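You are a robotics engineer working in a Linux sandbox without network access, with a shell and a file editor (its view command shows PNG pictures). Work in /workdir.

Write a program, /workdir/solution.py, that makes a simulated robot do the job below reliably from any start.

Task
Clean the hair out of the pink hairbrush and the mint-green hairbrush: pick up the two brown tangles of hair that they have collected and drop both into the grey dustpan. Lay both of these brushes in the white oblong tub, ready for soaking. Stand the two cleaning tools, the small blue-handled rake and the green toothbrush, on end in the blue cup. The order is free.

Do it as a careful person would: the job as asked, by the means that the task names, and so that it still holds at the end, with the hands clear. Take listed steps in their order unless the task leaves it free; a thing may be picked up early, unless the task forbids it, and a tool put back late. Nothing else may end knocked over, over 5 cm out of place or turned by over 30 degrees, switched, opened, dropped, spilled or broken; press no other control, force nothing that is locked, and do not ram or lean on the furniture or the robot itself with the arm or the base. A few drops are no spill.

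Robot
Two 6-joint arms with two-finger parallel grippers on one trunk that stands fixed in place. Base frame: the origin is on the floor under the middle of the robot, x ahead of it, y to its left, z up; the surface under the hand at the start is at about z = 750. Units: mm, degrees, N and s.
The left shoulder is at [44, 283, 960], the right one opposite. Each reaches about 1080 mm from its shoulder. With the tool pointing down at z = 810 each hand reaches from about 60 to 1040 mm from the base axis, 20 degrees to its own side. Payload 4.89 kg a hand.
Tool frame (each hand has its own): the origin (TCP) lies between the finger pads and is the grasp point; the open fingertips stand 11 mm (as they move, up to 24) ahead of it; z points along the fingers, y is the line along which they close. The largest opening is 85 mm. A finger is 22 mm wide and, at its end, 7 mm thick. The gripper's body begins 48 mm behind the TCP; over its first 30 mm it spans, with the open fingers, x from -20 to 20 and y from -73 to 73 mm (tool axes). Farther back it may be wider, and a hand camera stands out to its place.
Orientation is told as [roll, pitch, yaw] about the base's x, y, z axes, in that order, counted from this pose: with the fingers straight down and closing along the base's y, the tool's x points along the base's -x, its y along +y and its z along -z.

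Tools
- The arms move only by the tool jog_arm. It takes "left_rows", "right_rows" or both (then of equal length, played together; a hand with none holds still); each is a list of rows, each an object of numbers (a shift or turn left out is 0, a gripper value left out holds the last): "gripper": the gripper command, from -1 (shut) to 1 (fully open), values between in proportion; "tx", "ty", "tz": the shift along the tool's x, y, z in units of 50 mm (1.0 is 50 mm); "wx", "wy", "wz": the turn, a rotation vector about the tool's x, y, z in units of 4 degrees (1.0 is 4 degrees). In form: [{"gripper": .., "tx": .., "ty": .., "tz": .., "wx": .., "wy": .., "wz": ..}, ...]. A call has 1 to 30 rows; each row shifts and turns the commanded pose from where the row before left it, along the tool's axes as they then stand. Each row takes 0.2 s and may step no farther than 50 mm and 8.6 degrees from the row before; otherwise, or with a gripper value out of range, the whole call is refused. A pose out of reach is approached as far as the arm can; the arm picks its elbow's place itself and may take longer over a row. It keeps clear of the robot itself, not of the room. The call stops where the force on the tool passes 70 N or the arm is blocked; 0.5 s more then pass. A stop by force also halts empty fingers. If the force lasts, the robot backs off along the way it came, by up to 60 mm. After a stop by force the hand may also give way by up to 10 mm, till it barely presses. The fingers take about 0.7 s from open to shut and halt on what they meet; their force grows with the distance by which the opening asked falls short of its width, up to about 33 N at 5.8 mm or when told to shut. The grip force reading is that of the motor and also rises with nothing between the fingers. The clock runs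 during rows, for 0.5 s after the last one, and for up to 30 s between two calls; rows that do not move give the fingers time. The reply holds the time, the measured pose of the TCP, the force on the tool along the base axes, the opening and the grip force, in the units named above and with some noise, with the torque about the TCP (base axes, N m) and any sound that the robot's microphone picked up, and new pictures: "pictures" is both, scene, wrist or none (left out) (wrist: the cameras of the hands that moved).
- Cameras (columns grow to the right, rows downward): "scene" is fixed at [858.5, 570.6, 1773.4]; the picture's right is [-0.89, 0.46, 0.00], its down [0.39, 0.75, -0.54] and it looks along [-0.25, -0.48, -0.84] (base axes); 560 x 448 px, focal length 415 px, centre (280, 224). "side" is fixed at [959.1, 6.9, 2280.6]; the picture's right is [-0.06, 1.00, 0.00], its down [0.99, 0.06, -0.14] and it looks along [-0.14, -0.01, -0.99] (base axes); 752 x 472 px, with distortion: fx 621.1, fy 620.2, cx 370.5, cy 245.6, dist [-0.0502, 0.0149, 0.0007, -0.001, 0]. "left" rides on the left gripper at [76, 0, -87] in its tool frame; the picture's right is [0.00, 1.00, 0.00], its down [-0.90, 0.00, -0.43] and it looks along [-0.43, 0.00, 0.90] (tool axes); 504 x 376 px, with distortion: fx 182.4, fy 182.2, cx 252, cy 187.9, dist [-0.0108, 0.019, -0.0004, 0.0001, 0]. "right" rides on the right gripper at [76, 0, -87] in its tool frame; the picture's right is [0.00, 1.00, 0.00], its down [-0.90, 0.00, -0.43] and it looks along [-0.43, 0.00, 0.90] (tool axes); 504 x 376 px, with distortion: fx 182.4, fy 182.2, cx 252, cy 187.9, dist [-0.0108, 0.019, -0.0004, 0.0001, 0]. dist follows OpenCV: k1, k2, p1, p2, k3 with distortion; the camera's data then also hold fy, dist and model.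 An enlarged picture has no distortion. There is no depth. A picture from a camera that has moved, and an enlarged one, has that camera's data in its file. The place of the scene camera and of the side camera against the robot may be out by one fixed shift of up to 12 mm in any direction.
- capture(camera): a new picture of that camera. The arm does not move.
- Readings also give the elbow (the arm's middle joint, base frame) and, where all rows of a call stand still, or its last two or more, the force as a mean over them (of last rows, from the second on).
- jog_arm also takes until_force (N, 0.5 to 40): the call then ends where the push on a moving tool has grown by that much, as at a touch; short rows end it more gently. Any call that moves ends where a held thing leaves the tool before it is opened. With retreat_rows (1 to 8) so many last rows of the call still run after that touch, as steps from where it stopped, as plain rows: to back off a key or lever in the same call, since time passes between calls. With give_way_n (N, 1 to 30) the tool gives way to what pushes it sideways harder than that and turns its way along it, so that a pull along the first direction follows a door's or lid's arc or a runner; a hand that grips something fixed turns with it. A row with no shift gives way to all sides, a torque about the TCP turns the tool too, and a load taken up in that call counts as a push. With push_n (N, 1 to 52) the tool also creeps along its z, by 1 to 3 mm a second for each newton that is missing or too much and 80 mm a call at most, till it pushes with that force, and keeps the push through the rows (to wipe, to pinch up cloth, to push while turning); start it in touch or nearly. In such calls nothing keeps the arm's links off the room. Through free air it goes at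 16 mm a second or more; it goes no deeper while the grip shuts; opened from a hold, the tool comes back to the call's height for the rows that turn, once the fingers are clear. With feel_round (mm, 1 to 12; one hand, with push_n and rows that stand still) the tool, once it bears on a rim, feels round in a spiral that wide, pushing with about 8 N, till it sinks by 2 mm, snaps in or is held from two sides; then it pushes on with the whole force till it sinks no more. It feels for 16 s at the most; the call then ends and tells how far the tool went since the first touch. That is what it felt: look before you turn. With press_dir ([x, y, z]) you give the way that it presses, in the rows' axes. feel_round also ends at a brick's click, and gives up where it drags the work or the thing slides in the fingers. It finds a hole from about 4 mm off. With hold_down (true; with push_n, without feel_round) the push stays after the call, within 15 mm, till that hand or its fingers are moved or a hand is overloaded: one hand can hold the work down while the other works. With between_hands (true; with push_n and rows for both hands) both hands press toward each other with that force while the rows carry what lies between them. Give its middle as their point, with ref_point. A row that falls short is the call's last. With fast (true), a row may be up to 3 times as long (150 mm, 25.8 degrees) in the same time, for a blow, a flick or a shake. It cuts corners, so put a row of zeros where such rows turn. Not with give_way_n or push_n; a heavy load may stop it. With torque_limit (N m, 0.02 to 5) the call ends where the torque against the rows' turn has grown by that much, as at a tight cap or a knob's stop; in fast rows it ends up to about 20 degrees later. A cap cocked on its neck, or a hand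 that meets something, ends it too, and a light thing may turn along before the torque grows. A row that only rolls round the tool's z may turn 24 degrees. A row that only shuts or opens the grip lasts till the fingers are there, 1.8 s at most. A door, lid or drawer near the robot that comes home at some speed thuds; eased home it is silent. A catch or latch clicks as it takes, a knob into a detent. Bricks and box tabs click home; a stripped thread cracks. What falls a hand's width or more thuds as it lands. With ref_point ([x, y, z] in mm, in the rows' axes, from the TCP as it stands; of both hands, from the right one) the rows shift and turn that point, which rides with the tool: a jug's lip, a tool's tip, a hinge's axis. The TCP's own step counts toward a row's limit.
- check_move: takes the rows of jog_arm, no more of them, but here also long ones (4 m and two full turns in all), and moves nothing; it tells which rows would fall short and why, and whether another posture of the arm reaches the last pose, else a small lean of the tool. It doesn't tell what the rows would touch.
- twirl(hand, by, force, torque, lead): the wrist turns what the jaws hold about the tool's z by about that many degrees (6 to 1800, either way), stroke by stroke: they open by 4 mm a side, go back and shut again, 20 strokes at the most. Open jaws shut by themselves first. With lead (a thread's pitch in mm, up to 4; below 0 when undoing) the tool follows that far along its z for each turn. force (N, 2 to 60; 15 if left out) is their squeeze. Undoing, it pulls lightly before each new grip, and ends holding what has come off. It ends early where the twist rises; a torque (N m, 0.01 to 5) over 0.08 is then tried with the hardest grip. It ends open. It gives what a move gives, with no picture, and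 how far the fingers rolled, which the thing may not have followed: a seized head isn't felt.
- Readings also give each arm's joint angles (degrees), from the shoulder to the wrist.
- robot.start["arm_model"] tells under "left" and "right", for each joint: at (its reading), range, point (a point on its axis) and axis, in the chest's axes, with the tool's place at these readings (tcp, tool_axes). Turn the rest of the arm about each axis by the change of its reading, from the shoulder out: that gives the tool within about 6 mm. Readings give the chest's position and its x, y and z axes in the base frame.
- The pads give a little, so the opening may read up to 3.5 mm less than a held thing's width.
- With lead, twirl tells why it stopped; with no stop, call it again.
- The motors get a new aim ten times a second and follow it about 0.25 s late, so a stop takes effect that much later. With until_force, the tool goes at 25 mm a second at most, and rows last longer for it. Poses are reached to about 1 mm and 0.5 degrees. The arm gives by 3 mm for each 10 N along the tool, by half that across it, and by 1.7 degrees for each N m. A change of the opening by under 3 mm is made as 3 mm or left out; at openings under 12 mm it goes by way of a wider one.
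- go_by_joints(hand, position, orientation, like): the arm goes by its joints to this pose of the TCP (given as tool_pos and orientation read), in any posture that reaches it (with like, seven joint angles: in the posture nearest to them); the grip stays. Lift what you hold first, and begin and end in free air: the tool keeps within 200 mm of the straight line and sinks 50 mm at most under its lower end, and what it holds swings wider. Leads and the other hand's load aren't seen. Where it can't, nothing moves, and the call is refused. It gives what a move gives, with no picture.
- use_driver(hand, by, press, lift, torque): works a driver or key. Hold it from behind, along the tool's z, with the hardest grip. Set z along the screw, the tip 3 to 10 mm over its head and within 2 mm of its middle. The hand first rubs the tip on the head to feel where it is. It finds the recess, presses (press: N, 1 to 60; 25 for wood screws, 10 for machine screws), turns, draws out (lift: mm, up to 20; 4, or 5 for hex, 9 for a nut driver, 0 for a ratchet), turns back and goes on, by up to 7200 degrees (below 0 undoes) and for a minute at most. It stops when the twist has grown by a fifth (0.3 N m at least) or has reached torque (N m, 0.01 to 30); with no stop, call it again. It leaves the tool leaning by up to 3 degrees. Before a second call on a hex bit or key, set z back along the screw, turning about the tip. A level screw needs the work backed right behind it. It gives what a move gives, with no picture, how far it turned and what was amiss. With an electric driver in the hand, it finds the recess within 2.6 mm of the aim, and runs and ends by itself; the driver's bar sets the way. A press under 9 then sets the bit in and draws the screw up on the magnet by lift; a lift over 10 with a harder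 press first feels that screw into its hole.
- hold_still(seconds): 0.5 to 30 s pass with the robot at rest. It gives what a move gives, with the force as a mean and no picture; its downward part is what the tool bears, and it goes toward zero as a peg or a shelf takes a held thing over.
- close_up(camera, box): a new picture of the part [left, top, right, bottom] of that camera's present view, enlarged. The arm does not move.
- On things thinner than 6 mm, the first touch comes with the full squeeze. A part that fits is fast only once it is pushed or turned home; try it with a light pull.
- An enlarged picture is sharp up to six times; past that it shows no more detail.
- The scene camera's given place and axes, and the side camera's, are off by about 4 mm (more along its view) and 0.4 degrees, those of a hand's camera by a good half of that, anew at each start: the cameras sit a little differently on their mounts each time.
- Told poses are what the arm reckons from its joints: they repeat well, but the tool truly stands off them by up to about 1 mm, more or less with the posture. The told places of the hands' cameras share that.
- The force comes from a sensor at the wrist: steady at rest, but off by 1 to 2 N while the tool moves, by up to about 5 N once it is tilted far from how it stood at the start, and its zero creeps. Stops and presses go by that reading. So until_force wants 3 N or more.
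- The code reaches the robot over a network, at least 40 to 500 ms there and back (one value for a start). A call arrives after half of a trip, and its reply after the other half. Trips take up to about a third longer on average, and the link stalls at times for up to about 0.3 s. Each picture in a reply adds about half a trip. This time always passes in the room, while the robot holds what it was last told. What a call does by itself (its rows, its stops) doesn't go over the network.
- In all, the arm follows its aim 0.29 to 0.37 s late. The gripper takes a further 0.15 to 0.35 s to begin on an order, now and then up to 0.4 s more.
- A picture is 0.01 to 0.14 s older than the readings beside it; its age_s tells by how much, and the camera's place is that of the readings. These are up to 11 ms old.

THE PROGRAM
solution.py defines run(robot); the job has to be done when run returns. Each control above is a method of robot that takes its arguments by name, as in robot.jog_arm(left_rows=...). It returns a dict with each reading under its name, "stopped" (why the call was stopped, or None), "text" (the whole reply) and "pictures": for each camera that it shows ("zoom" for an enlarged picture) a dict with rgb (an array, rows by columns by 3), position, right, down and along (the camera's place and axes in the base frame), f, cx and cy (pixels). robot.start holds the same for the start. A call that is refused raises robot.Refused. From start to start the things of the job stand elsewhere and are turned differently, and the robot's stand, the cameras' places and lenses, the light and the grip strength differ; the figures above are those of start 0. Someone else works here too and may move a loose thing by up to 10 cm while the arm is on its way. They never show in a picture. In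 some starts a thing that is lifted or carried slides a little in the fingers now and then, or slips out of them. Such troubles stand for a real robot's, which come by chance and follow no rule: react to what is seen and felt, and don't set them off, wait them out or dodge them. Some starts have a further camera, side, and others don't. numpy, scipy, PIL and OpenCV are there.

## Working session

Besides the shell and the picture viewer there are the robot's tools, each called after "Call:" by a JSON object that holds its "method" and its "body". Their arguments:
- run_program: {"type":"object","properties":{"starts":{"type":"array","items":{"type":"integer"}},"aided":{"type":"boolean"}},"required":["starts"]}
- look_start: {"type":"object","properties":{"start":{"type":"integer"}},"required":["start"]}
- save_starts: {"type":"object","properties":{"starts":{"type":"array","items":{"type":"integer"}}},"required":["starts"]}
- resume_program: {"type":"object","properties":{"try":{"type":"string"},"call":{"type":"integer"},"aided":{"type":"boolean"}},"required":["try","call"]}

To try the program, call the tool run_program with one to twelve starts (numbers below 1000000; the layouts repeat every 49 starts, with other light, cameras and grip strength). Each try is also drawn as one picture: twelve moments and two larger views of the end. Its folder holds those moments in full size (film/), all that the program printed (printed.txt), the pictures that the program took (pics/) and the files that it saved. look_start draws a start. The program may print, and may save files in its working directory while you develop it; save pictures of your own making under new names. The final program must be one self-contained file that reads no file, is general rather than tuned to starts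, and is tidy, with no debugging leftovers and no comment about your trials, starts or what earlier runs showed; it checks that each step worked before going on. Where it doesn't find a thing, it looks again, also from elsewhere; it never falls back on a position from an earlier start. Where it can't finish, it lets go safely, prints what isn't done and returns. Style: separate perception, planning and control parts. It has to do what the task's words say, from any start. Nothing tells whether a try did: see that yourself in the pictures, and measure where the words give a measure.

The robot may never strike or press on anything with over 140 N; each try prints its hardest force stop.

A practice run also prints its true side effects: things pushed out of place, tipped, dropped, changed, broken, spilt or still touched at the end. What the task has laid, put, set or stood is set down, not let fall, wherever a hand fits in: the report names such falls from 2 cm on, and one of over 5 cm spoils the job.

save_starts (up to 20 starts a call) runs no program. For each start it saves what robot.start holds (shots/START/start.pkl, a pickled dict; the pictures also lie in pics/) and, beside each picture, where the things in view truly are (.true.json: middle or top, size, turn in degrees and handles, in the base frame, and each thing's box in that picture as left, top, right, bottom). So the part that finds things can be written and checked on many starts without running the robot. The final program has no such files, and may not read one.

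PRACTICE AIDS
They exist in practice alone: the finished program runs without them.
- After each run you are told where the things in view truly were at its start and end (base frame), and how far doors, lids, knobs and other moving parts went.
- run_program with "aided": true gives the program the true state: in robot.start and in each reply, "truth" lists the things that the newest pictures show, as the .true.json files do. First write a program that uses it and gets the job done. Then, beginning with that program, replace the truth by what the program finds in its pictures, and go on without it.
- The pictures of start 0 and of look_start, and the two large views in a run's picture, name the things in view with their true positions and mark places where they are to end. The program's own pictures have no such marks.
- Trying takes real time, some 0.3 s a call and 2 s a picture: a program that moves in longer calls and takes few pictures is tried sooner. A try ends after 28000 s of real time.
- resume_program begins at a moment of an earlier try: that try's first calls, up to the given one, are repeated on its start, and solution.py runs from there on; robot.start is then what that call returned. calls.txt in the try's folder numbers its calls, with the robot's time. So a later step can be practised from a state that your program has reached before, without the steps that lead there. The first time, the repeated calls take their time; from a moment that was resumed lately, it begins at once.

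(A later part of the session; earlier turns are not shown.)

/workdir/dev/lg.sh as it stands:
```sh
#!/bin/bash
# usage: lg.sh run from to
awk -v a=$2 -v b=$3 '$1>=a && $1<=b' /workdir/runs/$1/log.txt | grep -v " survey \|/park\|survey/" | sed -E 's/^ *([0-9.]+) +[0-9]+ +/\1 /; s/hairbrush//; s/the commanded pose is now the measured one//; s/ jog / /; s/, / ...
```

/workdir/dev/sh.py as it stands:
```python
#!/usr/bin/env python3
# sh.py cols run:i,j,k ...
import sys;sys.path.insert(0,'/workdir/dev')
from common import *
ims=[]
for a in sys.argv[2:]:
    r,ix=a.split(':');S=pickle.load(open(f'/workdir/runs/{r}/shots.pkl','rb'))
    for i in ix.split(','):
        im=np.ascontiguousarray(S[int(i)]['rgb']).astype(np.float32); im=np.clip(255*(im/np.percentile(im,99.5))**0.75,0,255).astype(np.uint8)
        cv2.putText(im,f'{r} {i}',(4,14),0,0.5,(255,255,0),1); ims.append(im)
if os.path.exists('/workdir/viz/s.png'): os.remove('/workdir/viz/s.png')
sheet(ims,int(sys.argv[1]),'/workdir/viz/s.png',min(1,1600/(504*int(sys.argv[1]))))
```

Call:
{"method": "run_program", "body": {"starts": [0,1,2,3,4,5,6,7], "aided": true}}

```text
start 0: the program ran to its end; ended at 130 s after 58 calls; force stops 0; side effects: none; picture: runs/012_start0/film.png
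truly, at the start (base frame, mm): round hair tangle middle [908.0, -377.0, 781.0]; dustpan middle [547.0, -15.0, 782.0], turned -3.0 degrees; long hair tangle middle [874.0, -37.0, 794.0]; pink hairbrush middle [820.0, -348.0, 764.0], turned -19.0 degrees; soaking tub top [832.0, 279.0, 753.0], turned -45.0 degrees; mint hairbrush middle [852.0, -16.0, 764.0], turned -33.0 degrees; brush-cleaning rake middle [485.0, 385.0, 757.0], turned 32.0 degrees; plastic cup middle [1047.0, -305.0, 800.0], turned 63.0 degrees; old toothbrush middle [516.0, 304.0, 758.0], turned -171.0 degrees
truly, at the end (base frame, mm): round hair tangle middle [596.0, 44.0, 759.0]; dustpan middle [547.0, -15.0, 782.0], turned -3.0 degrees; long hair tangle middle [865.0, -2.0, 755.0]; pink hairbrush middle [822.0, -339.0, 764.0], turned -20.0 degrees; soaking tub top [832.0, 279.0, 753.0], turned -45.0 degrees; mint hairbrush middle [850.0, -22.0, 764.0], turned -36.0 degrees; brush-cleaning rake middle [485.0, 385.0, 757.0], turned 32.0 degrees; plastic cup middle [1047.0, -305.0, 800.0], turned 63.0 degrees; old toothbrush middle [516.0, 304.0, 758.0], turned -171.0 degrees
truly, parts that move: top right table drawer slides from 0 (shut) to 344 (open) mm: 0 at the start, 0 to 0 on the way, 0 at the end
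hair tangle: there is no hair in the fingers
hair tangle: no way to pinch the tangle
hair tangle: no way to pinch the tangle
hair tangle: no way to pinch the tangle
Not done: hair tangle, mint hairbrush, pink hairbrush, rake, toothbrush

start 1: the program ran to its end; ended at 276 s after 139 calls; force stops 0; side effects: none; picture: runs/012_start1/film.png
truly, at the start (base frame, mm): round hair tangle middle [1080.0, -340.0, 781.0]; dustpan middle [580.0, -62.0, 782.0], turned -90.0 degrees; long hair tangle middle [894.0, 8.0, 794.0]; pink hairbrush middle [1037.0, -258.0, 764.0], turned -63.0 degrees; soaking tub top [840.0, 380.0, 753.0], turned 54.0 degrees; mint hairbrush middle [864.0, -3.0, 764.0], turned 30.0 degrees; brush-cleaning rake middle [533.0, 399.0, 757.0], turned -149.0 degrees; plastic cup middle [885.0, -268.0, 800.0], turned 180.0 degrees; old toothbrush middle [476.0, 181.0, 758.0], turned -2.0 degrees
truly, at the end (base frame, mm): round hair tangle middle [626.0, -102.0, 759.0]; dustpan middle [580.0, -62.0, 782.0], turned -90.0 degrees; long hair tangle middle [541.0, -117.0, 759.0]; pink hairbrush middle [820.0, 122.0, 764.0], turned 0.0 degrees; soaking tub top [837.0, 384.0, 753.0], turned 53.0 degrees; mint hairbrush middle [867.0, 362.0, 768.0], turned 52.0 degrees; brush-cleaning rake middle [533.0, 399.0, 757.0], turned -149.0 degrees; plastic cup middle [885.0, -268.0, 800.0], turned 180.0 degrees; old toothbrush middle [476.0, 181.0, 758.0], turned -2.0 degrees
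truly, parts that move: top right table drawer slides from 0 (shut) to 344 (open) mm: 0 at the start, 0 to 0 on the way, 0 at the end; centre table drawer slides from 0 (shut) to 344 (open) mm: 0 at the start, 0 to 0 on the way, 0 at the end
hair tangle: there is no hair in the fingers
hair tangle: there is no hair in the fingers
mint hairbrush: stopped in row 6 (left hand): the held thing left the tool; the commanded pose is now the measured one
letting go: it is not in the fingers
pink hairbrush: the tub is no longer where it was
Not done: pink hairbrush, rake, toothbrush

start 2: the program ran to its end; ended at 155 s after 56 calls; force stops 0; side effects: none; picture: runs/012_start2/film.png
truly, at the start (base frame, mm): round hair tangle middle [860.0, -234.0, 781.0]; dustpan middle [418.0, -332.0, 782.0], turned 1.0 degrees; long hair tangle middle [808.0, -55.0, 794.0]; pink hairbrush middle [770.0, -256.0, 764.0], turned 12.0 degrees; soaking tub top [480.0, -43.0, 753.0], turned -29.0 degrees; mint hairbrush middle [834.0, -73.0, 764.0], turned 156.0 degrees; brush-cleaning rake middle [505.0, 271.0, 757.0], turned -96.0 degrees; plastic cup middle [774.0, -378.0, 800.0], turned -80.0 degrees; old toothbrush middle [348.0, 204.0, 758.0], turned 34.0 degrees; soaking tub middle [480.0, -43.0, 787.0], turned -29.0 degrees
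truly, at the end (base frame, mm): round hair tangle middle [860.0, -234.0, 781.0]; dustpan middle [418.0, -332.0, 782.0], turned 1.0 degrees; long hair tangle middle [836.0, -56.0, 755.0]; pink hairbrush middle [770.0, -256.0, 764.0], turned 12.0 degrees; soaking tub top [480.0, -43.0, 753.0], turned -29.0 degrees; mint hairbrush middle [847.0, -30.0, 764.0], turned 168.0 degrees; brush-cleaning rake middle [505.0, 271.0, 757.0], turned -96.0 degrees; plastic cup middle [774.0, -378.0, 800.0], turned -80.0 degrees; old toothbrush middle [348.0, 204.0, 758.0], turned 34.0 degrees
hair tangle: the brush came up with the hair
hair tangle: no way to pinch the tangle
hair tangle: no way to pinch the tangle
hair tangle: no way to pinch the tangle
Not done: hair tangle, mint hairbrush, pink hairbrush, rake, toothbrush

start 3: the program ran to its end; ended at 441 s after 193 calls; force stops 0; side effects: none; picture: runs/012_start3/film.png
truly, at the start (base frame, mm): round hair tangle middle [1070.0, -189.0, 781.0]; dustpan middle [580.0, -62.0, 782.0], turned -90.0 degrees; long hair tangle middle [1054.0, 152.0, 794.0]; pink hairbrush middle [1077.0, -97.0, 764.0], turned -96.0 degrees; soaking tub top [725.0, 326.0, 753.0], turned 177.0 degrees; mint hairbrush middle [1025.0, 139.0, 764.0], turned 35.0 degrees; brush-cleaning rake middle [489.0, 354.0, 757.0], turned -161.0 degrees; plastic cup middle [742.0, -324.0, 800.0], turned 175.0 degrees; old toothbrush middle [475.0, 135.0, 758.0], turned 1.0 degrees; soaking tub middle [725.0, 326.0, 787.0], turned 177.0 degrees
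truly, at the end (base frame, mm): round hair tangle middle [534.0, -119.0, 759.0]; dustpan middle [580.0, -62.0, 782.0], turned -90.0 degrees; long hair tangle middle [644.0, -113.0, 759.0]; pink hairbrush middle [725.0, 364.0, 768.0], turned -5.0 degrees; soaking tub top [725.0, 326.0, 753.0], turned 177.0 degrees; mint hairbrush middle [720.0, 294.0, 768.0], turned -3.0 degrees; brush-cleaning rake middle [734.0, -318.0, 808.0], turned -38.0 degrees; plastic cup middle [742.0, -324.0, 800.0], turned 175.0 degrees; old toothbrush middle [764.0, -334.0, 849.0], turned 3.0 degrees
truly, parts that move: centre table drawer slides from 0 (shut) to 344 (open) mm: 0 at the start, 0 to 0 on the way, 0 at the end; top right table drawer slides from 0 (shut) to 344 (open) mm: 0 at the start, 0 to 0 on the way, 0 at the end; middle right table drawer slides from 0 (shut) to 344 (open) mm: 0 at the start, 0 to 0 on the way, 0 at the end
pink hairbrush: the tub is no longer where it was
The job is done.

start 4: the program ran to its end; ended at 280 s after 170 calls; force stops 0; side effects: none; picture: runs/012_start4/film.png
truly, at the start (base frame, mm): round hair tangle middle [663.0, -370.0, 781.0]; dustpan middle [380.0, -12.0, 782.0], turned -90.0 degrees; long hair tangle middle [774.0, 67.0, 794.0]; pink hairbrush middle [696.0, -284.0, 764.0], turned -112.0 degrees; soaking tub top [691.0, 301.0, 753.0], turned -180.0 degrees; mint hairbrush middle [772.0, 35.0, 764.0], turned 97.0 degrees; brush-cleaning rake middle [293.0, 280.0, 757.0], turned 10.0 degrees; plastic cup middle [497.0, -251.0, 800.0], turned 128.0 degrees; old toothbrush middle [302.0, 209.0, 758.0], turned -174.0 degrees; soaking tub middle [691.0, 301.0, 787.0], turned -180.0 degrees
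truly, at the end (base frame, mm): round hair tangle middle [433.0, -48.0, 759.0]; dustpan middle [380.0, -12.0, 782.0], turned -90.0 degrees; long hair tangle middle [352.0, -70.0, 759.0]; pink hairbrush middle [697.0, 262.0, 768.0], turned 0.0 degrees; soaking tub top [691.0, 301.0, 753.0], turned -180.0 degrees; mint hairbrush middle [690.0, 336.0, 768.0], turned 1.0 degrees; brush-cleaning rake middle [340.0, 401.0, 757.0], turned -30.0 degrees; plastic cup middle [497.0, -251.0, 800.0], turned 128.0 degrees; old toothbrush middle [302.0, 209.0, 758.0], turned -174.0 degrees; sponge middle [550.0, 750.0, 766.0]
truly, parts that move: top right table drawer slides from 0 (shut) to 344 (open) mm: 0 at the start, 0 to 0 on the way, 0 at the end; centre table drawer slides from 0 (shut) to 344 (open) mm: 0 at the start, 0 to 0 on the way, 0 at the end
rake: the way to grasp the rake keeps changing
rake: the way to grasp the rake keeps changing
rake: the way to grasp the rake keeps changing
rake: the way to grasp the rake keeps changing
Not done: rake, toothbrush

start 5: the program ran to its end; ended at 353 s after 176 calls; force stops 0; side effects: none; picture: runs/012_start5/film.png
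truly, at the start (base frame, mm): round hair tangle middle [851.0, -209.0, 781.0]; dustpan middle [370.0, -288.0, 782.0], turned -62.0 degrees; long hair tangle middle [788.0, 3.0, 794.0]; pink hairbrush middle [848.0, -301.0, 764.0], turned 87.0 degrees; soaking tub top [540.0, 295.0, 753.0], turned -95.0 degrees; mint hairbrush middle [784.0, 35.0, 764.0], turned -73.0 degrees; brush-cleaning rake middle [319.0, -14.0, 757.0], turned -16.0 degrees; plastic cup middle [649.0, -323.0, 800.0], turned -9.0 degrees; old toothbrush middle [276.0, 212.0, 758.0], turned 8.0 degrees; soaking tub middle [540.0, 295.0, 787.0], turned -95.0 degrees
truly, at the end (base frame, mm): round hair tangle middle [347.0, -351.0, 759.0]; dustpan middle [370.0, -288.0, 782.0], turned -62.0 degrees; long hair tangle middle [443.0, -305.0, 759.0]; pink hairbrush middle [579.0, 289.0, 768.0], turned 86.0 degrees; soaking tub top [540.0, 295.0, 753.0], turned -95.0 degrees; mint hairbrush middle [508.0, 293.0, 768.0], turned 84.0 degrees; brush-cleaning rake middle [636.0, -322.0, 809.0], turned -5.0 degrees; plastic cup middle [649.0, -323.0, 800.0], turned -9.0 degrees; old toothbrush middle [643.0, -296.0, 839.0], turned 131.0 degrees; sponge middle [550.0, 650.0, 766.0]; spray bottle trigger middle [704.0, 895.0, 975.0], turned to -0.0 degrees (shut 0.0, open 20.0)
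truly, parts that move: top right table drawer slides from 0 (shut) to 344 (open) mm: 0 at the start, 0 to 0 on the way, 0 at the end; middle right table drawer slides from 0 (shut) to 344 (open) mm: 0 at the start, 0 to 0 on the way, 0 at the end; spray bottle trigger turns from 0 (shut) to 20 (open) degrees: -0 at the start, -0 to -0 on the way, -0 at the end; centre table drawer slides from 0 (shut) to 344 (open) mm: 0 at the start, 0 to 0 on the way, 0 at the end; top left table drawer slides from 0 (shut) to 344 (open) mm: 0 at the start, 0 to 0 on the way, 0 at the end
rake: no way to grasp the rake
rake: no way to grasp the rake
rake: no way to grasp the rake
toothbrush: it is not seen in the cup
The job is done.

start 6: the program ran to its end; ended at 343 s after 161 calls; force stops 0; side effects: none; picture: runs/012_start6/film.png
truly, at the start (base frame, mm): round hair tangle middle [777.0, -176.0, 781.0]; dustpan middle [529.0, -1.0, 782.0], turned 82.0 degrees; long hair tangle middle [976.0, 204.0, 794.0]; pink hairbrush middle [848.0, -116.0, 764.0], turned -141.0 degrees; soaking tub top [704.0, 422.0, 753.0], turned -1.0 degrees; mint hairbrush middle [981.0, 235.0, 764.0], turned -87.0 degrees; brush-cleaning rake middle [610.0, 273.0, 757.0], turned 17.0 degrees; plastic cup middle [876.0, -262.0, 800.0], turned -171.0 degrees; old toothbrush middle [472.0, 358.0, 758.0], turned -161.0 degrees; soaking tub middle [704.0, 422.0, 787.0], turned -1.0 degrees
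truly, at the end (base frame, mm): round hair tangle middle [590.0, 48.0, 759.0]; dustpan middle [529.0, -1.0, 782.0], turned 82.0 degrees; long hair tangle middle [515.0, 45.0, 759.0]; pink hairbrush middle [708.0, 382.0, 768.0], turned -1.0 degrees; soaking tub top [704.0, 422.0, 753.0], turned -1.0 degrees; mint hairbrush middle [709.0, 458.0, 768.0], turned 0.0 degrees; brush-cleaning rake middle [866.0, -262.0, 808.0], turned 1.0 degrees; plastic cup middle [876.0, -262.0, 800.0], turned -170.0 degrees; old toothbrush middle [901.0, -260.0, 849.0], turned 3.0 degrees
truly, parts that move: top right table drawer slides from 0 (shut) to 344 (open) mm: 0 at the start, 0 to 0 on the way, 0 at the end
The job is done.

start 7: the program ran to its end; ended at 127 s after 52 calls; force stops 0; side effects: none; picture: runs/012_start7/film.png
truly, at the start (base frame, mm): round hair tangle middle [850.0, -355.0, 781.0]; dustpan middle [558.0, -43.0, 782.0], turned 9.0 degrees; long hair tangle middle [929.0, 15.0, 794.0]; pink hairbrush middle [863.0, -263.0, 764.0], turned -99.0 degrees; soaking tub top [859.0, 463.0, 753.0], turned -40.0 degrees; mint hairbrush middle [908.0, 40.0, 764.0], turned -40.0 degrees; brush-cleaning rake middle [634.0, 371.0, 757.0], turned 69.0 degrees; plastic cup middle [1062.0, -299.0, 800.0], turned -62.0 degrees; old toothbrush middle [701.0, 223.0, 758.0], turned 161.0 degrees
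truly, at the end (base frame, mm): round hair tangle middle [870.0, -396.0, 756.0]; dustpan middle [558.0, -43.0, 782.0], turned 9.0 degrees; long hair tangle middle [919.0, 65.0, 755.0]; pink hairbrush middle [866.0, -263.0, 764.0], turned -98.0 degrees; soaking tub top [859.0, 463.0, 753.0], turned -40.0 degrees; mint hairbrush middle [907.0, 36.0, 764.0], turned -37.0 degrees; brush-cleaning rake middle [634.0, 371.0, 757.0], turned 69.0 degrees; plastic cup middle [1062.0, -299.0, 800.0], turned -62.0 degrees; old toothbrush middle [701.0, 223.0, 758.0], turned 161.0 degrees
truly, parts that move: top right table drawer slides from 0 (shut) to 344 (open) mm: 0 at the start, 0 to 0 on the way, 0 at the end
hair tangle: there is no hair in the fingers
hair tangle: stopped in row 3 (right hand): the held thing left the tool; the commanded pose is now the measured one
hair tangle: no way to pinch the tangle
hair tangle: no way to pinch the tangle
Not done: hair tangle, mint hairbrush, pink hairbrush, rake, toothbrush
```

```bash
cd /workdir; dev/lg.sh 012_start0 0 100 170; echo ======; dev/lg.sh 012_start2 0 75 170; echo =====; dev/lg.sh 012_start7 0 90 170
```

```text
7.6 locate tub [833. 280. 750.] 135 score 1.12 err -0.0 1.6 0.5
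7.6 locate dustpan [547. -13. 750.] -3 score 0.82 err -0.5 2.0 0.3
7.6 locate cup [1047. -300.  750.] 3 score 0.91 err 0.3 5.4 0.0
7.6 locate mint  [851. -14. 750.] -33 score 0.82 err -1.7 1.5 -0.3
7.6 locate pink  [ 824. -342.  750.] -17 score 0.88 err 1.4 7.0 2.2
7.6 locate rake [484. 386. 750.] 31 score 0.86 err 0.2 1.4 -0.5
7.6 locate toothbrush [514. 305. 750.] 8 score 0.87 err -1.5 1.4 -0.6
7.6 tangles [([908.0 -368.0 782.0] 'pink ') ([873.0 -36.0 794.0] 'mint hairbrush')] true [[908.0 -377.0 781.0] [874.0 -37.0 794.0]]
22.2 #10 l 11 pinch [863.5 -25.4 897.1] [0 -10 -43] w 85.2 F [0.5 0.1 0.2] 
25.9 #11 capture left pinch shot 4
25.9 locate mint  [854. -14. 750.] -31 score 0.91 err 1.2 2.6 1.5
25.9 tangles [([873.0 -37.0 794.0] 'mint ')] true [[908.0 -377.0 781.0] [874.0 -37.0 794.0]]
25.9 #12 l 3 pinch/descend [867.4 -33.0 840.2] [0 -10 -42] w 54.4 F [0.4 0.1 0.4] 
28.5 #13 capture left pinch/descend shot 5
28.5 #14 l 10 pinch/descend/feel [867.0 -33.3 801.2] [0 -10 -41] w 54.4 F [0.5 0.2 0.3] 
31.3 #15 l 1 pinch [867.1 -33.5 802.8] [0 -10 -41] w 0.0 F [-0.1 0.2 2.6] 
33.0 #16 l 7 pinch/withdraw [862.5 -27.9 893.9] [0 -10 -42] w 0.0 F [0.4 0.3 -0.4] 
35.0 #17 capture left pinch shot 6
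35.0 TRUTH long hair tangle ([874.0 -40.0 885.0] None None)
35.0 TRUTH mint  ([850.0 -22.0 764.0] -36.0 0)
35.0 still_lies mint  True
35.0 PRINT hair tangle: there is no hair in the fingers
38.1 TRUTH long hair tangle ([865.0 -2.0 755.0] None None)
45.7 locate tub [833. 280. 750.] 135 score 1.15 err 0.4 1.3 0.2
45.7 locate dustpan [544. -13. 750.] -3 score 0.81 err -3.1 2.2 0.2
45.7 locate cup [1048. -300.  750.] -1 score 0.93 err 1.5 5.5 -0.0
45.7 locate mint  [850. -21. 750.] -36 score 0.81 err -0.9 1.0 -0.2
45.7 locate pink  [ 823. -346.  750.] -20 score 0.88 err 2.1 3.3 -1.1
45.7 locate rake [484. 386. 750.] 32 score 0.87 err -0.3 1.4 -0.1
45.7 locate toothbrush [515. 305. 750.] 9 score 0.87 err -1.1 1.2 -0.3
45.7 tangles [([907.0 -368.0 782.0] 'pink ') ([864.0 2.0 757.0] None)] true [[908.0 -377.0 781.0] [865.0 -2.0 755.0]]
60.3 #27 r 9 pinch [904.2 -366.1 896.0] [0 0 -20] w 85.2 F [0.0 0.3 0.6] 
62.7 #28 capture right pinch shot 11
62.7 locate pink  [ 822. -349.  750.] -21 score 0.92 err 2.8 -0.5 -1.7
62.7 tangles [([907.0 -373.0 782.0] 'pink ')] true [[908.0 -377.0 781.0] [865.0 -2.0 755.0]]
62.7 #29 r 4 pinch/descend [903.6 -371.8 840.2] [0 0 -21] w 54.4 F [-0.3 0.2 0.0] 
64.8 #30 capture right pinch/descend shot 12
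64.8 #31 r 10 pinch/descend/feel [904.1 -370.6 800.9] [0 0 -21] w 54.4 F [-0.5 0.0 0.5] 
67.6 #32 r 1 pinch [904.5 -370.5 803.1] [0 0 -21] w 0.8 F [0.3 0.6 4.5] 
69.5 #33 r 7 pinch/withdraw [903.0 -370.9 892.4] [0 0 -21] w 0.8 F [-0.3 0.4 -0.3] 
71.5 #34 capture right pinch shot 13
71.5 TRUTH round hair tangle ([913.0 -374.0 878.0] None None)
71.5 TRUTH pink  ([822.0 -339.0 764.0] -20.0 0)
71.5 still_lies pink  True
71.5 #35 r 12 drop_in_dustpan [591.1 31.0 938.9] [0 0 30] w 0.8 F [0.2 0.0 -0.5] 
74.9 #36 capture right drop_in_dustpan shot 14
74.9 TRUTH round hair tangle ([600.0 37.0 924.0] None None)
74.9 locate dustpan [544. -11. 750.] -2 score 0.90 err -3.0 3.9 1.0
74.9 #37 r 6 drop_in_dustpan [591.1 32.6 797.6] [0 0 30] w 0.8 F [-0.2 -0.2 0.1] 
77.5 #38 r 1 drop_in_dustpan [591.2 32.5 797.6] [0 0 30] w 54.0 F [-0.1 -0.1 0.1] 
79.2 #39 r 10 drop_in_dustpan/withdraw [590.9 32.4 937.5] [0 0 30] w 54.0 F [-0.3 0.3 -0.6] 
81.8 #40 capture right drop_in_dustpan shot 15
81.8 TRUTH round hair tangle ([596.0 44.0 759.0] None None)
81.8 tangles [([595.0 47.0 760.0] 'dustpan')] true [[596.0 44.0 759.0] [865.0 -2.0 755.0]]
81.8 PRINT hair tangle: no way to pinch the tangle
92.6 locate tub [833. 280. 750.] 135 score 1.12 err 0.1 1.3 0.4
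92.6 locate dustpan [546. -13. 750.] -3 score 0.82 err -1.1 2.3 0.4
92.6 locate cup [1047. -299.  750.] 2 score 0.92 err 0.4 5.6 0.0
92.6 locate mint  [849. -20. 750.] -36 score 0.84 err -1.9 1.3 0.0
92.6 locate pink  [ 826. -334.  750.] -19 score 0.92 err 1.8 5.5 0.9
92.6 locate rake [484. 386. 750.] 32 score 0.88 err -0.2 1.1 -0.4
92.6 locate toothbrush [514. 305. 750.] 9 score 0.86 err -1.4 1.2 -0.5
92.6 tangles [([608.0 50.0 760.0] 'dustpan') ([864.0 2.0 757.0] None)] true [[596.0 44.0 759.0] [865.0 -2.0 755.0]]
92.6 PRINT hair tangle: no way to pinch the tangle
======
9.1 locate tub [482. -43. 750.] 151 score 1.00 err 1.8 0.6 -0.0
9.1 locate dustpan [ 419. -331.  750.] 1 score 1.00 err 1.4 0.8 0.1
9.1 locate cup [ 776. -378.  750.] -4 score 0.99 err 2.5 0.4 0.0
9.1 locate mint  [836. -74. 750.] 158 score 0.74 err -2.6 0.5 1.6
9.1 locate pink  [ 773. -257.  750.] 11 score 0.95 err 2.4 -1.9 -1.1
9.1 locate rake [503. 271. 750.] -96 score 0.87 err -0.1 -2.0 0.3
9.1 locate toothbrush [345. 204. 750.] -146 score 0.98 err 2.7 -1.3 0.2
9.1 tangles [([861.0 -234.0 782.0] 'pink ') ([812.0 -55.0 794.0] 'mint hairbrush')] true [[860.0 -234.0 781.0] [808.0 -55.0 794.0]]
24.3 #10 r 19 pinch [815.1 -56.0 897.0] [0 0 148] w 85.2 F [0.3 -0.4 0.3] 
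29.0 #11 capture right pinch shot 4
29.0 locate mint  [831. -73. 750.] 158 score 0.87 err 2.6 1.6 1.7
29.0 tangles [([809.0 -55.0 794.0] 'mint ')] true [[860.0 -234.0 781.0] [808.0 -55.0 794.0]]
29.0 #12 r 3 pinch/descend [812.1 -56.1 841.4] [0 0 147] w 54.0 F [0.3 -0.3 1.0] 
31.0 #13 capture right pinch/descend shot 5
31.0 #14 r 10 pinch/descend/feel [812.0 -55.9 801.5] [0 0 148] w 54.0 F [0.6 -0.8 0.4] 
34.2 #15 r 1 pinch [812.0 -56.0 802.0] [0 0 148] w 1.2 F [-0.1 -0.2 2.6] 
36.1 #16 r 7 pinch/withdraw [812.2 -56.9 895.9] [0 0 148] w 1.2 F [0.2 -0.3 -0.6] 
38.3 #17 capture right pinch shot 6
38.3 TRUTH long hair tangle ([806.0 -53.0 889.0] None None)
38.3 TRUTH mint  ([836.0 -46.0 764.0] 168.0 0)
38.3 still_lies mint  False
38.3 #18 r 3 pinch/descend [811.6 -56.5 841.7] [0 0 147] w 1.2 F [0.5 -1.1 0.2] 
40.1 #19 capture right pinch/descend shot 7
40.1 TRUTH long hair tangle ([806.0 -52.0 834.0] None None)
40.1 #20 r 11 pinch/descend/feel [811.7 -56.5 801.6] [0 0 147] w 1.2 F [-0.1 -0.3 2.5] 
43.5 #21 r 1 pinch [811.6 -56.6 800.3] [0 0 148] w 54.4 F [-0.4 0.5 0.1] 
45.1 PRINT hair tangle: the brush came up with the hair
45.1 #22 r 6 let_go_safely [811.8 -55.9 901.5] [0 0 148] w 54.4 F [-0.3 -0.4 -0.8] 
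51.9 TRUTH long hair tangle ([836.0 -56.0 755.0] None None)
51.9 TRUTH mint  ([847.0 -30.0 764.0] 168.0 0)
59.8 locate tub [482. -43. 750.] 151 score 1.01 err 1.7 0.6 -0.2
59.8 locate dustpan [ 418. -332.  750.] 1 score 0.99 err 0.3 0.5 0.2
59.8 locate cup [ 776. -378.  750.] -2 score 0.98 err 2.5 0.2 -0.0
59.8 locate mint  [849. -30. 750.] 168 score 0.77 err -2.3 -0.1 0.1
59.8 locate pink  [ 773. -256.  750.] 12 score 0.94 err 2.6 -0.2 0.5
59.8 locate rake [503. 271. 750.] -96 score 0.88 err -0.0 -2.4 0.0
59.8 locate toothbrush [346. 204. 750.] -146 score 0.97 err 2.3 -1.1 0.2
59.8 tangles [([861.0 -235.0 782.0] 'pink ') ([841.0 -56.0 757.0] None) ([825.0 -31.0 794.0] 'mint hairbrush')] true [[860.0 -234.0 781.0] [836.0 -56.0 755.0]]
74.5 #32 r 20 pinch [826.9 -30.4 893.9] [0 0 158] w 85.2 F [0.1 -0.3 0.5] 
=====
8.0 locate tub [859. 463. 750.] 140 score 1.02 err -0.5 0.0 -0.3
8.0 locate dustpan [554. -46. 750.] 8 score 0.81 err -4.1 -2.1 -1.0
8.0 locate cup [1059. -300.  750.] -7 score 0.91 err -2.5 -1.0 0.0
8.0 locate mint  [904.  40. 750.] -42 score 0.72 err -2.8 -2.9 -2.0
8.0 locate pink  [ 862. -264.  750.] -98 score 0.96 err 1.4 -0.9 0.6
8.0 locate rake [634. 371. 750.] 70 score 0.72 err -0.3 0.4 0.6
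8.0 locate toothbrush [700. 224. 750.] -18 score 0.79 err -1.4 0.3 0.5
8.0 tangles [([846.0 -353.0 782.0] 'pink ') ([923.0 13.0 794.0] 'mint hairbrush')] true [[850.0 -355.0 781.0] [929.0 15.0 794.0]]
23.4 #10 l 10 pinch [911.0 25.5 896.1] [0 -15 -52] w 85.3 F [-0.9 0.7 -0.1] 
26.3 #11 capture left pinch shot 4
26.3 locate mint  [909.  41. 750.] -38 score 0.87 err 0.0 1.5 2.1
26.3 tangles [([927.0 16.0 794.0] 'mint ')] true [[850.0 -355.0 781.0] [929.0 15.0 794.0]]
26.3 #12 l 4 pinch/descend [920.4 22.9 841.1] [0 -15 -48] w 54.4 F [-0.7 0.6 0.8] 
28.4 #13 capture left pinch/descend shot 5
28.4 #14 l 11 pinch/descend/feel [920.8 22.3 799.7] [0 -15 -48] w 54.4 F [-0.4 0.2 0.3] 
31.6 #15 l 1 pinch [921.4 22.4 801.9] [0 -15 -48] w 0.7 F [0.3 -0.3 4.4] 
33.2 #16 l 7 pinch/withdraw [915.1 29.8 892.0] [0 -15 -48] w 0.0 F [-1.1 0.1 0.0] 
35.4 #17 capture left pinch shot 6
35.4 TRUTH long hair tangle ([926.0 17.0 884.0] None None)
35.4 TRUTH mint  ([907.0 36.0 764.0] -37.0 0)
35.4 still_lies mint  True
35.4 PRINT hair tangle: there is no hair in the fingers
39.2 TRUTH long hair tangle ([919.0 65.0 755.0] None None)
47.1 locate tub [858. 463. 750.] 140 score 1.03 err -0.9 -0.5 -0.5
47.1 locate dustpan [553. -43. 750.] 9 score 0.85 err -4.6 1.0 -0.2
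47.1 locate cup [1059. -300.  750.] -1 score 0.91 err -3.4 -1.0 -0.0
47.1 locate mint  [905.  37. 750.] -38 score 0.74 err -2.2 -1.0 -0.9
47.1 locate pink  [ 862. -264.  750.] -99 score 0.96 err 1.3 -1.1 0.5
47.1 locate rake [633. 370. 750.] 69 score 0.78 err -1.1 0.7 -0.1
47.1 locate toothbrush [699. 224. 750.] -19 score 0.83 err -2.1 -0.0 0.5
47.1 tangles [([846.0 -353.0 782.0] 'pink ') ([915.0 69.0 757.0] None)] true [[850.0 -355.0 781.0] [919.0 65.0 755.0]]
60.9 #27 r 13 pinch [848.6 -349.7 896.4] [0 0 -98] w 85.3 F [-0.1 0.3 0.7] 
64.3 #28 capture right pinch shot 11
64.3 locate pink  [ 861. -258.  750.] -101 score 1.01 err -4.2 -2.7 -2.3
64.3 tangles [([851.0 -347.0 782.0] 'pink ')] true [[850.0 -355.0 781.0] [919.0 65.0 755.0]]
64.3 #29 r 4 pinch/descend [852.5 -342.9 839.7] [0 0 -101] w 54.4 F [-0.2 0.4 0.8] 
66.4 #30 capture right pinch/descend shot 12
66.4 #31 r 10 pinch/descend/feel [852.4 -342.8 801.0] [0 0 -101] w 54.4 F [0.3 0.3 0.7] 
69.4 #32 r 1 pinch [852.5 -342.9 802.0] [0 0 -101] w 0.0 F [0.3 0.6 2.9] 
71.1 #33 r 7 pinch/withdraw [852.4 -342.7 831.7] [0 0 -101] w 0.0 F [0.0 0.1 -0.2] stopped in row 3 (right hand): the held thing left the tool; 
72.2 PRINT hair tangle: stopped in row 3 (right hand): the held thing left the tool; 
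72.2 #34 r 6 let_go_safely [851.9 -342.9 932.0] [0 0 -101] w 0.0 F [0.4 0.3 -0.7] 
77.4 TRUTH round hair tangle ([870.0 -396.0 756.0] None None)
77.4 TRUTH pink  ([866.0 -263.0 764.0] -98.0 0)
86.3 locate tub [859. 463. 750.] 140 score 1.03 err -0.5 -0.0 -0.2
86.3 locate dustpan [554. -46. 750.] 8 score 0.83 err -4.6 -2.0 -0.8
86.3 locate cup [1058. -300.  750.] -3 score 0.91 err -3.8 -0.9 -0.0
86.3 locate mint  [906.  38. 750.] -37 score 0.75 err -2.1 0.6 -0.2
86.3 locate pink  [ 864. -265.  750.] -97 score 0.99 err 2.2 -1.5 0.6
86.3 locate rake [634. 371. 750.] 69 score 0.73 err -0.5 0.2 -0.0
86.3 locate toothbrush [700. 224. 750.] -18 score 0.79 err -1.4 0.1 0.5
86.3 tangles [([868.0 -398.0 757.0] None) ([917.0 68.0 757.0] None) ([734.0 -576.0 757.0] None)] true [[870.0 -396.0 756.0] [919.0 65.0 755.0]]
86.3 PRINT hair tangle: no way to pinch the tangle
```

```bash
cd /workdir && python3 dev/sh.py 3 012_start0:5,6,13 012_start2:5,6 012_start7:5,6,12 012_start0:14
```

```text
(no output)
```

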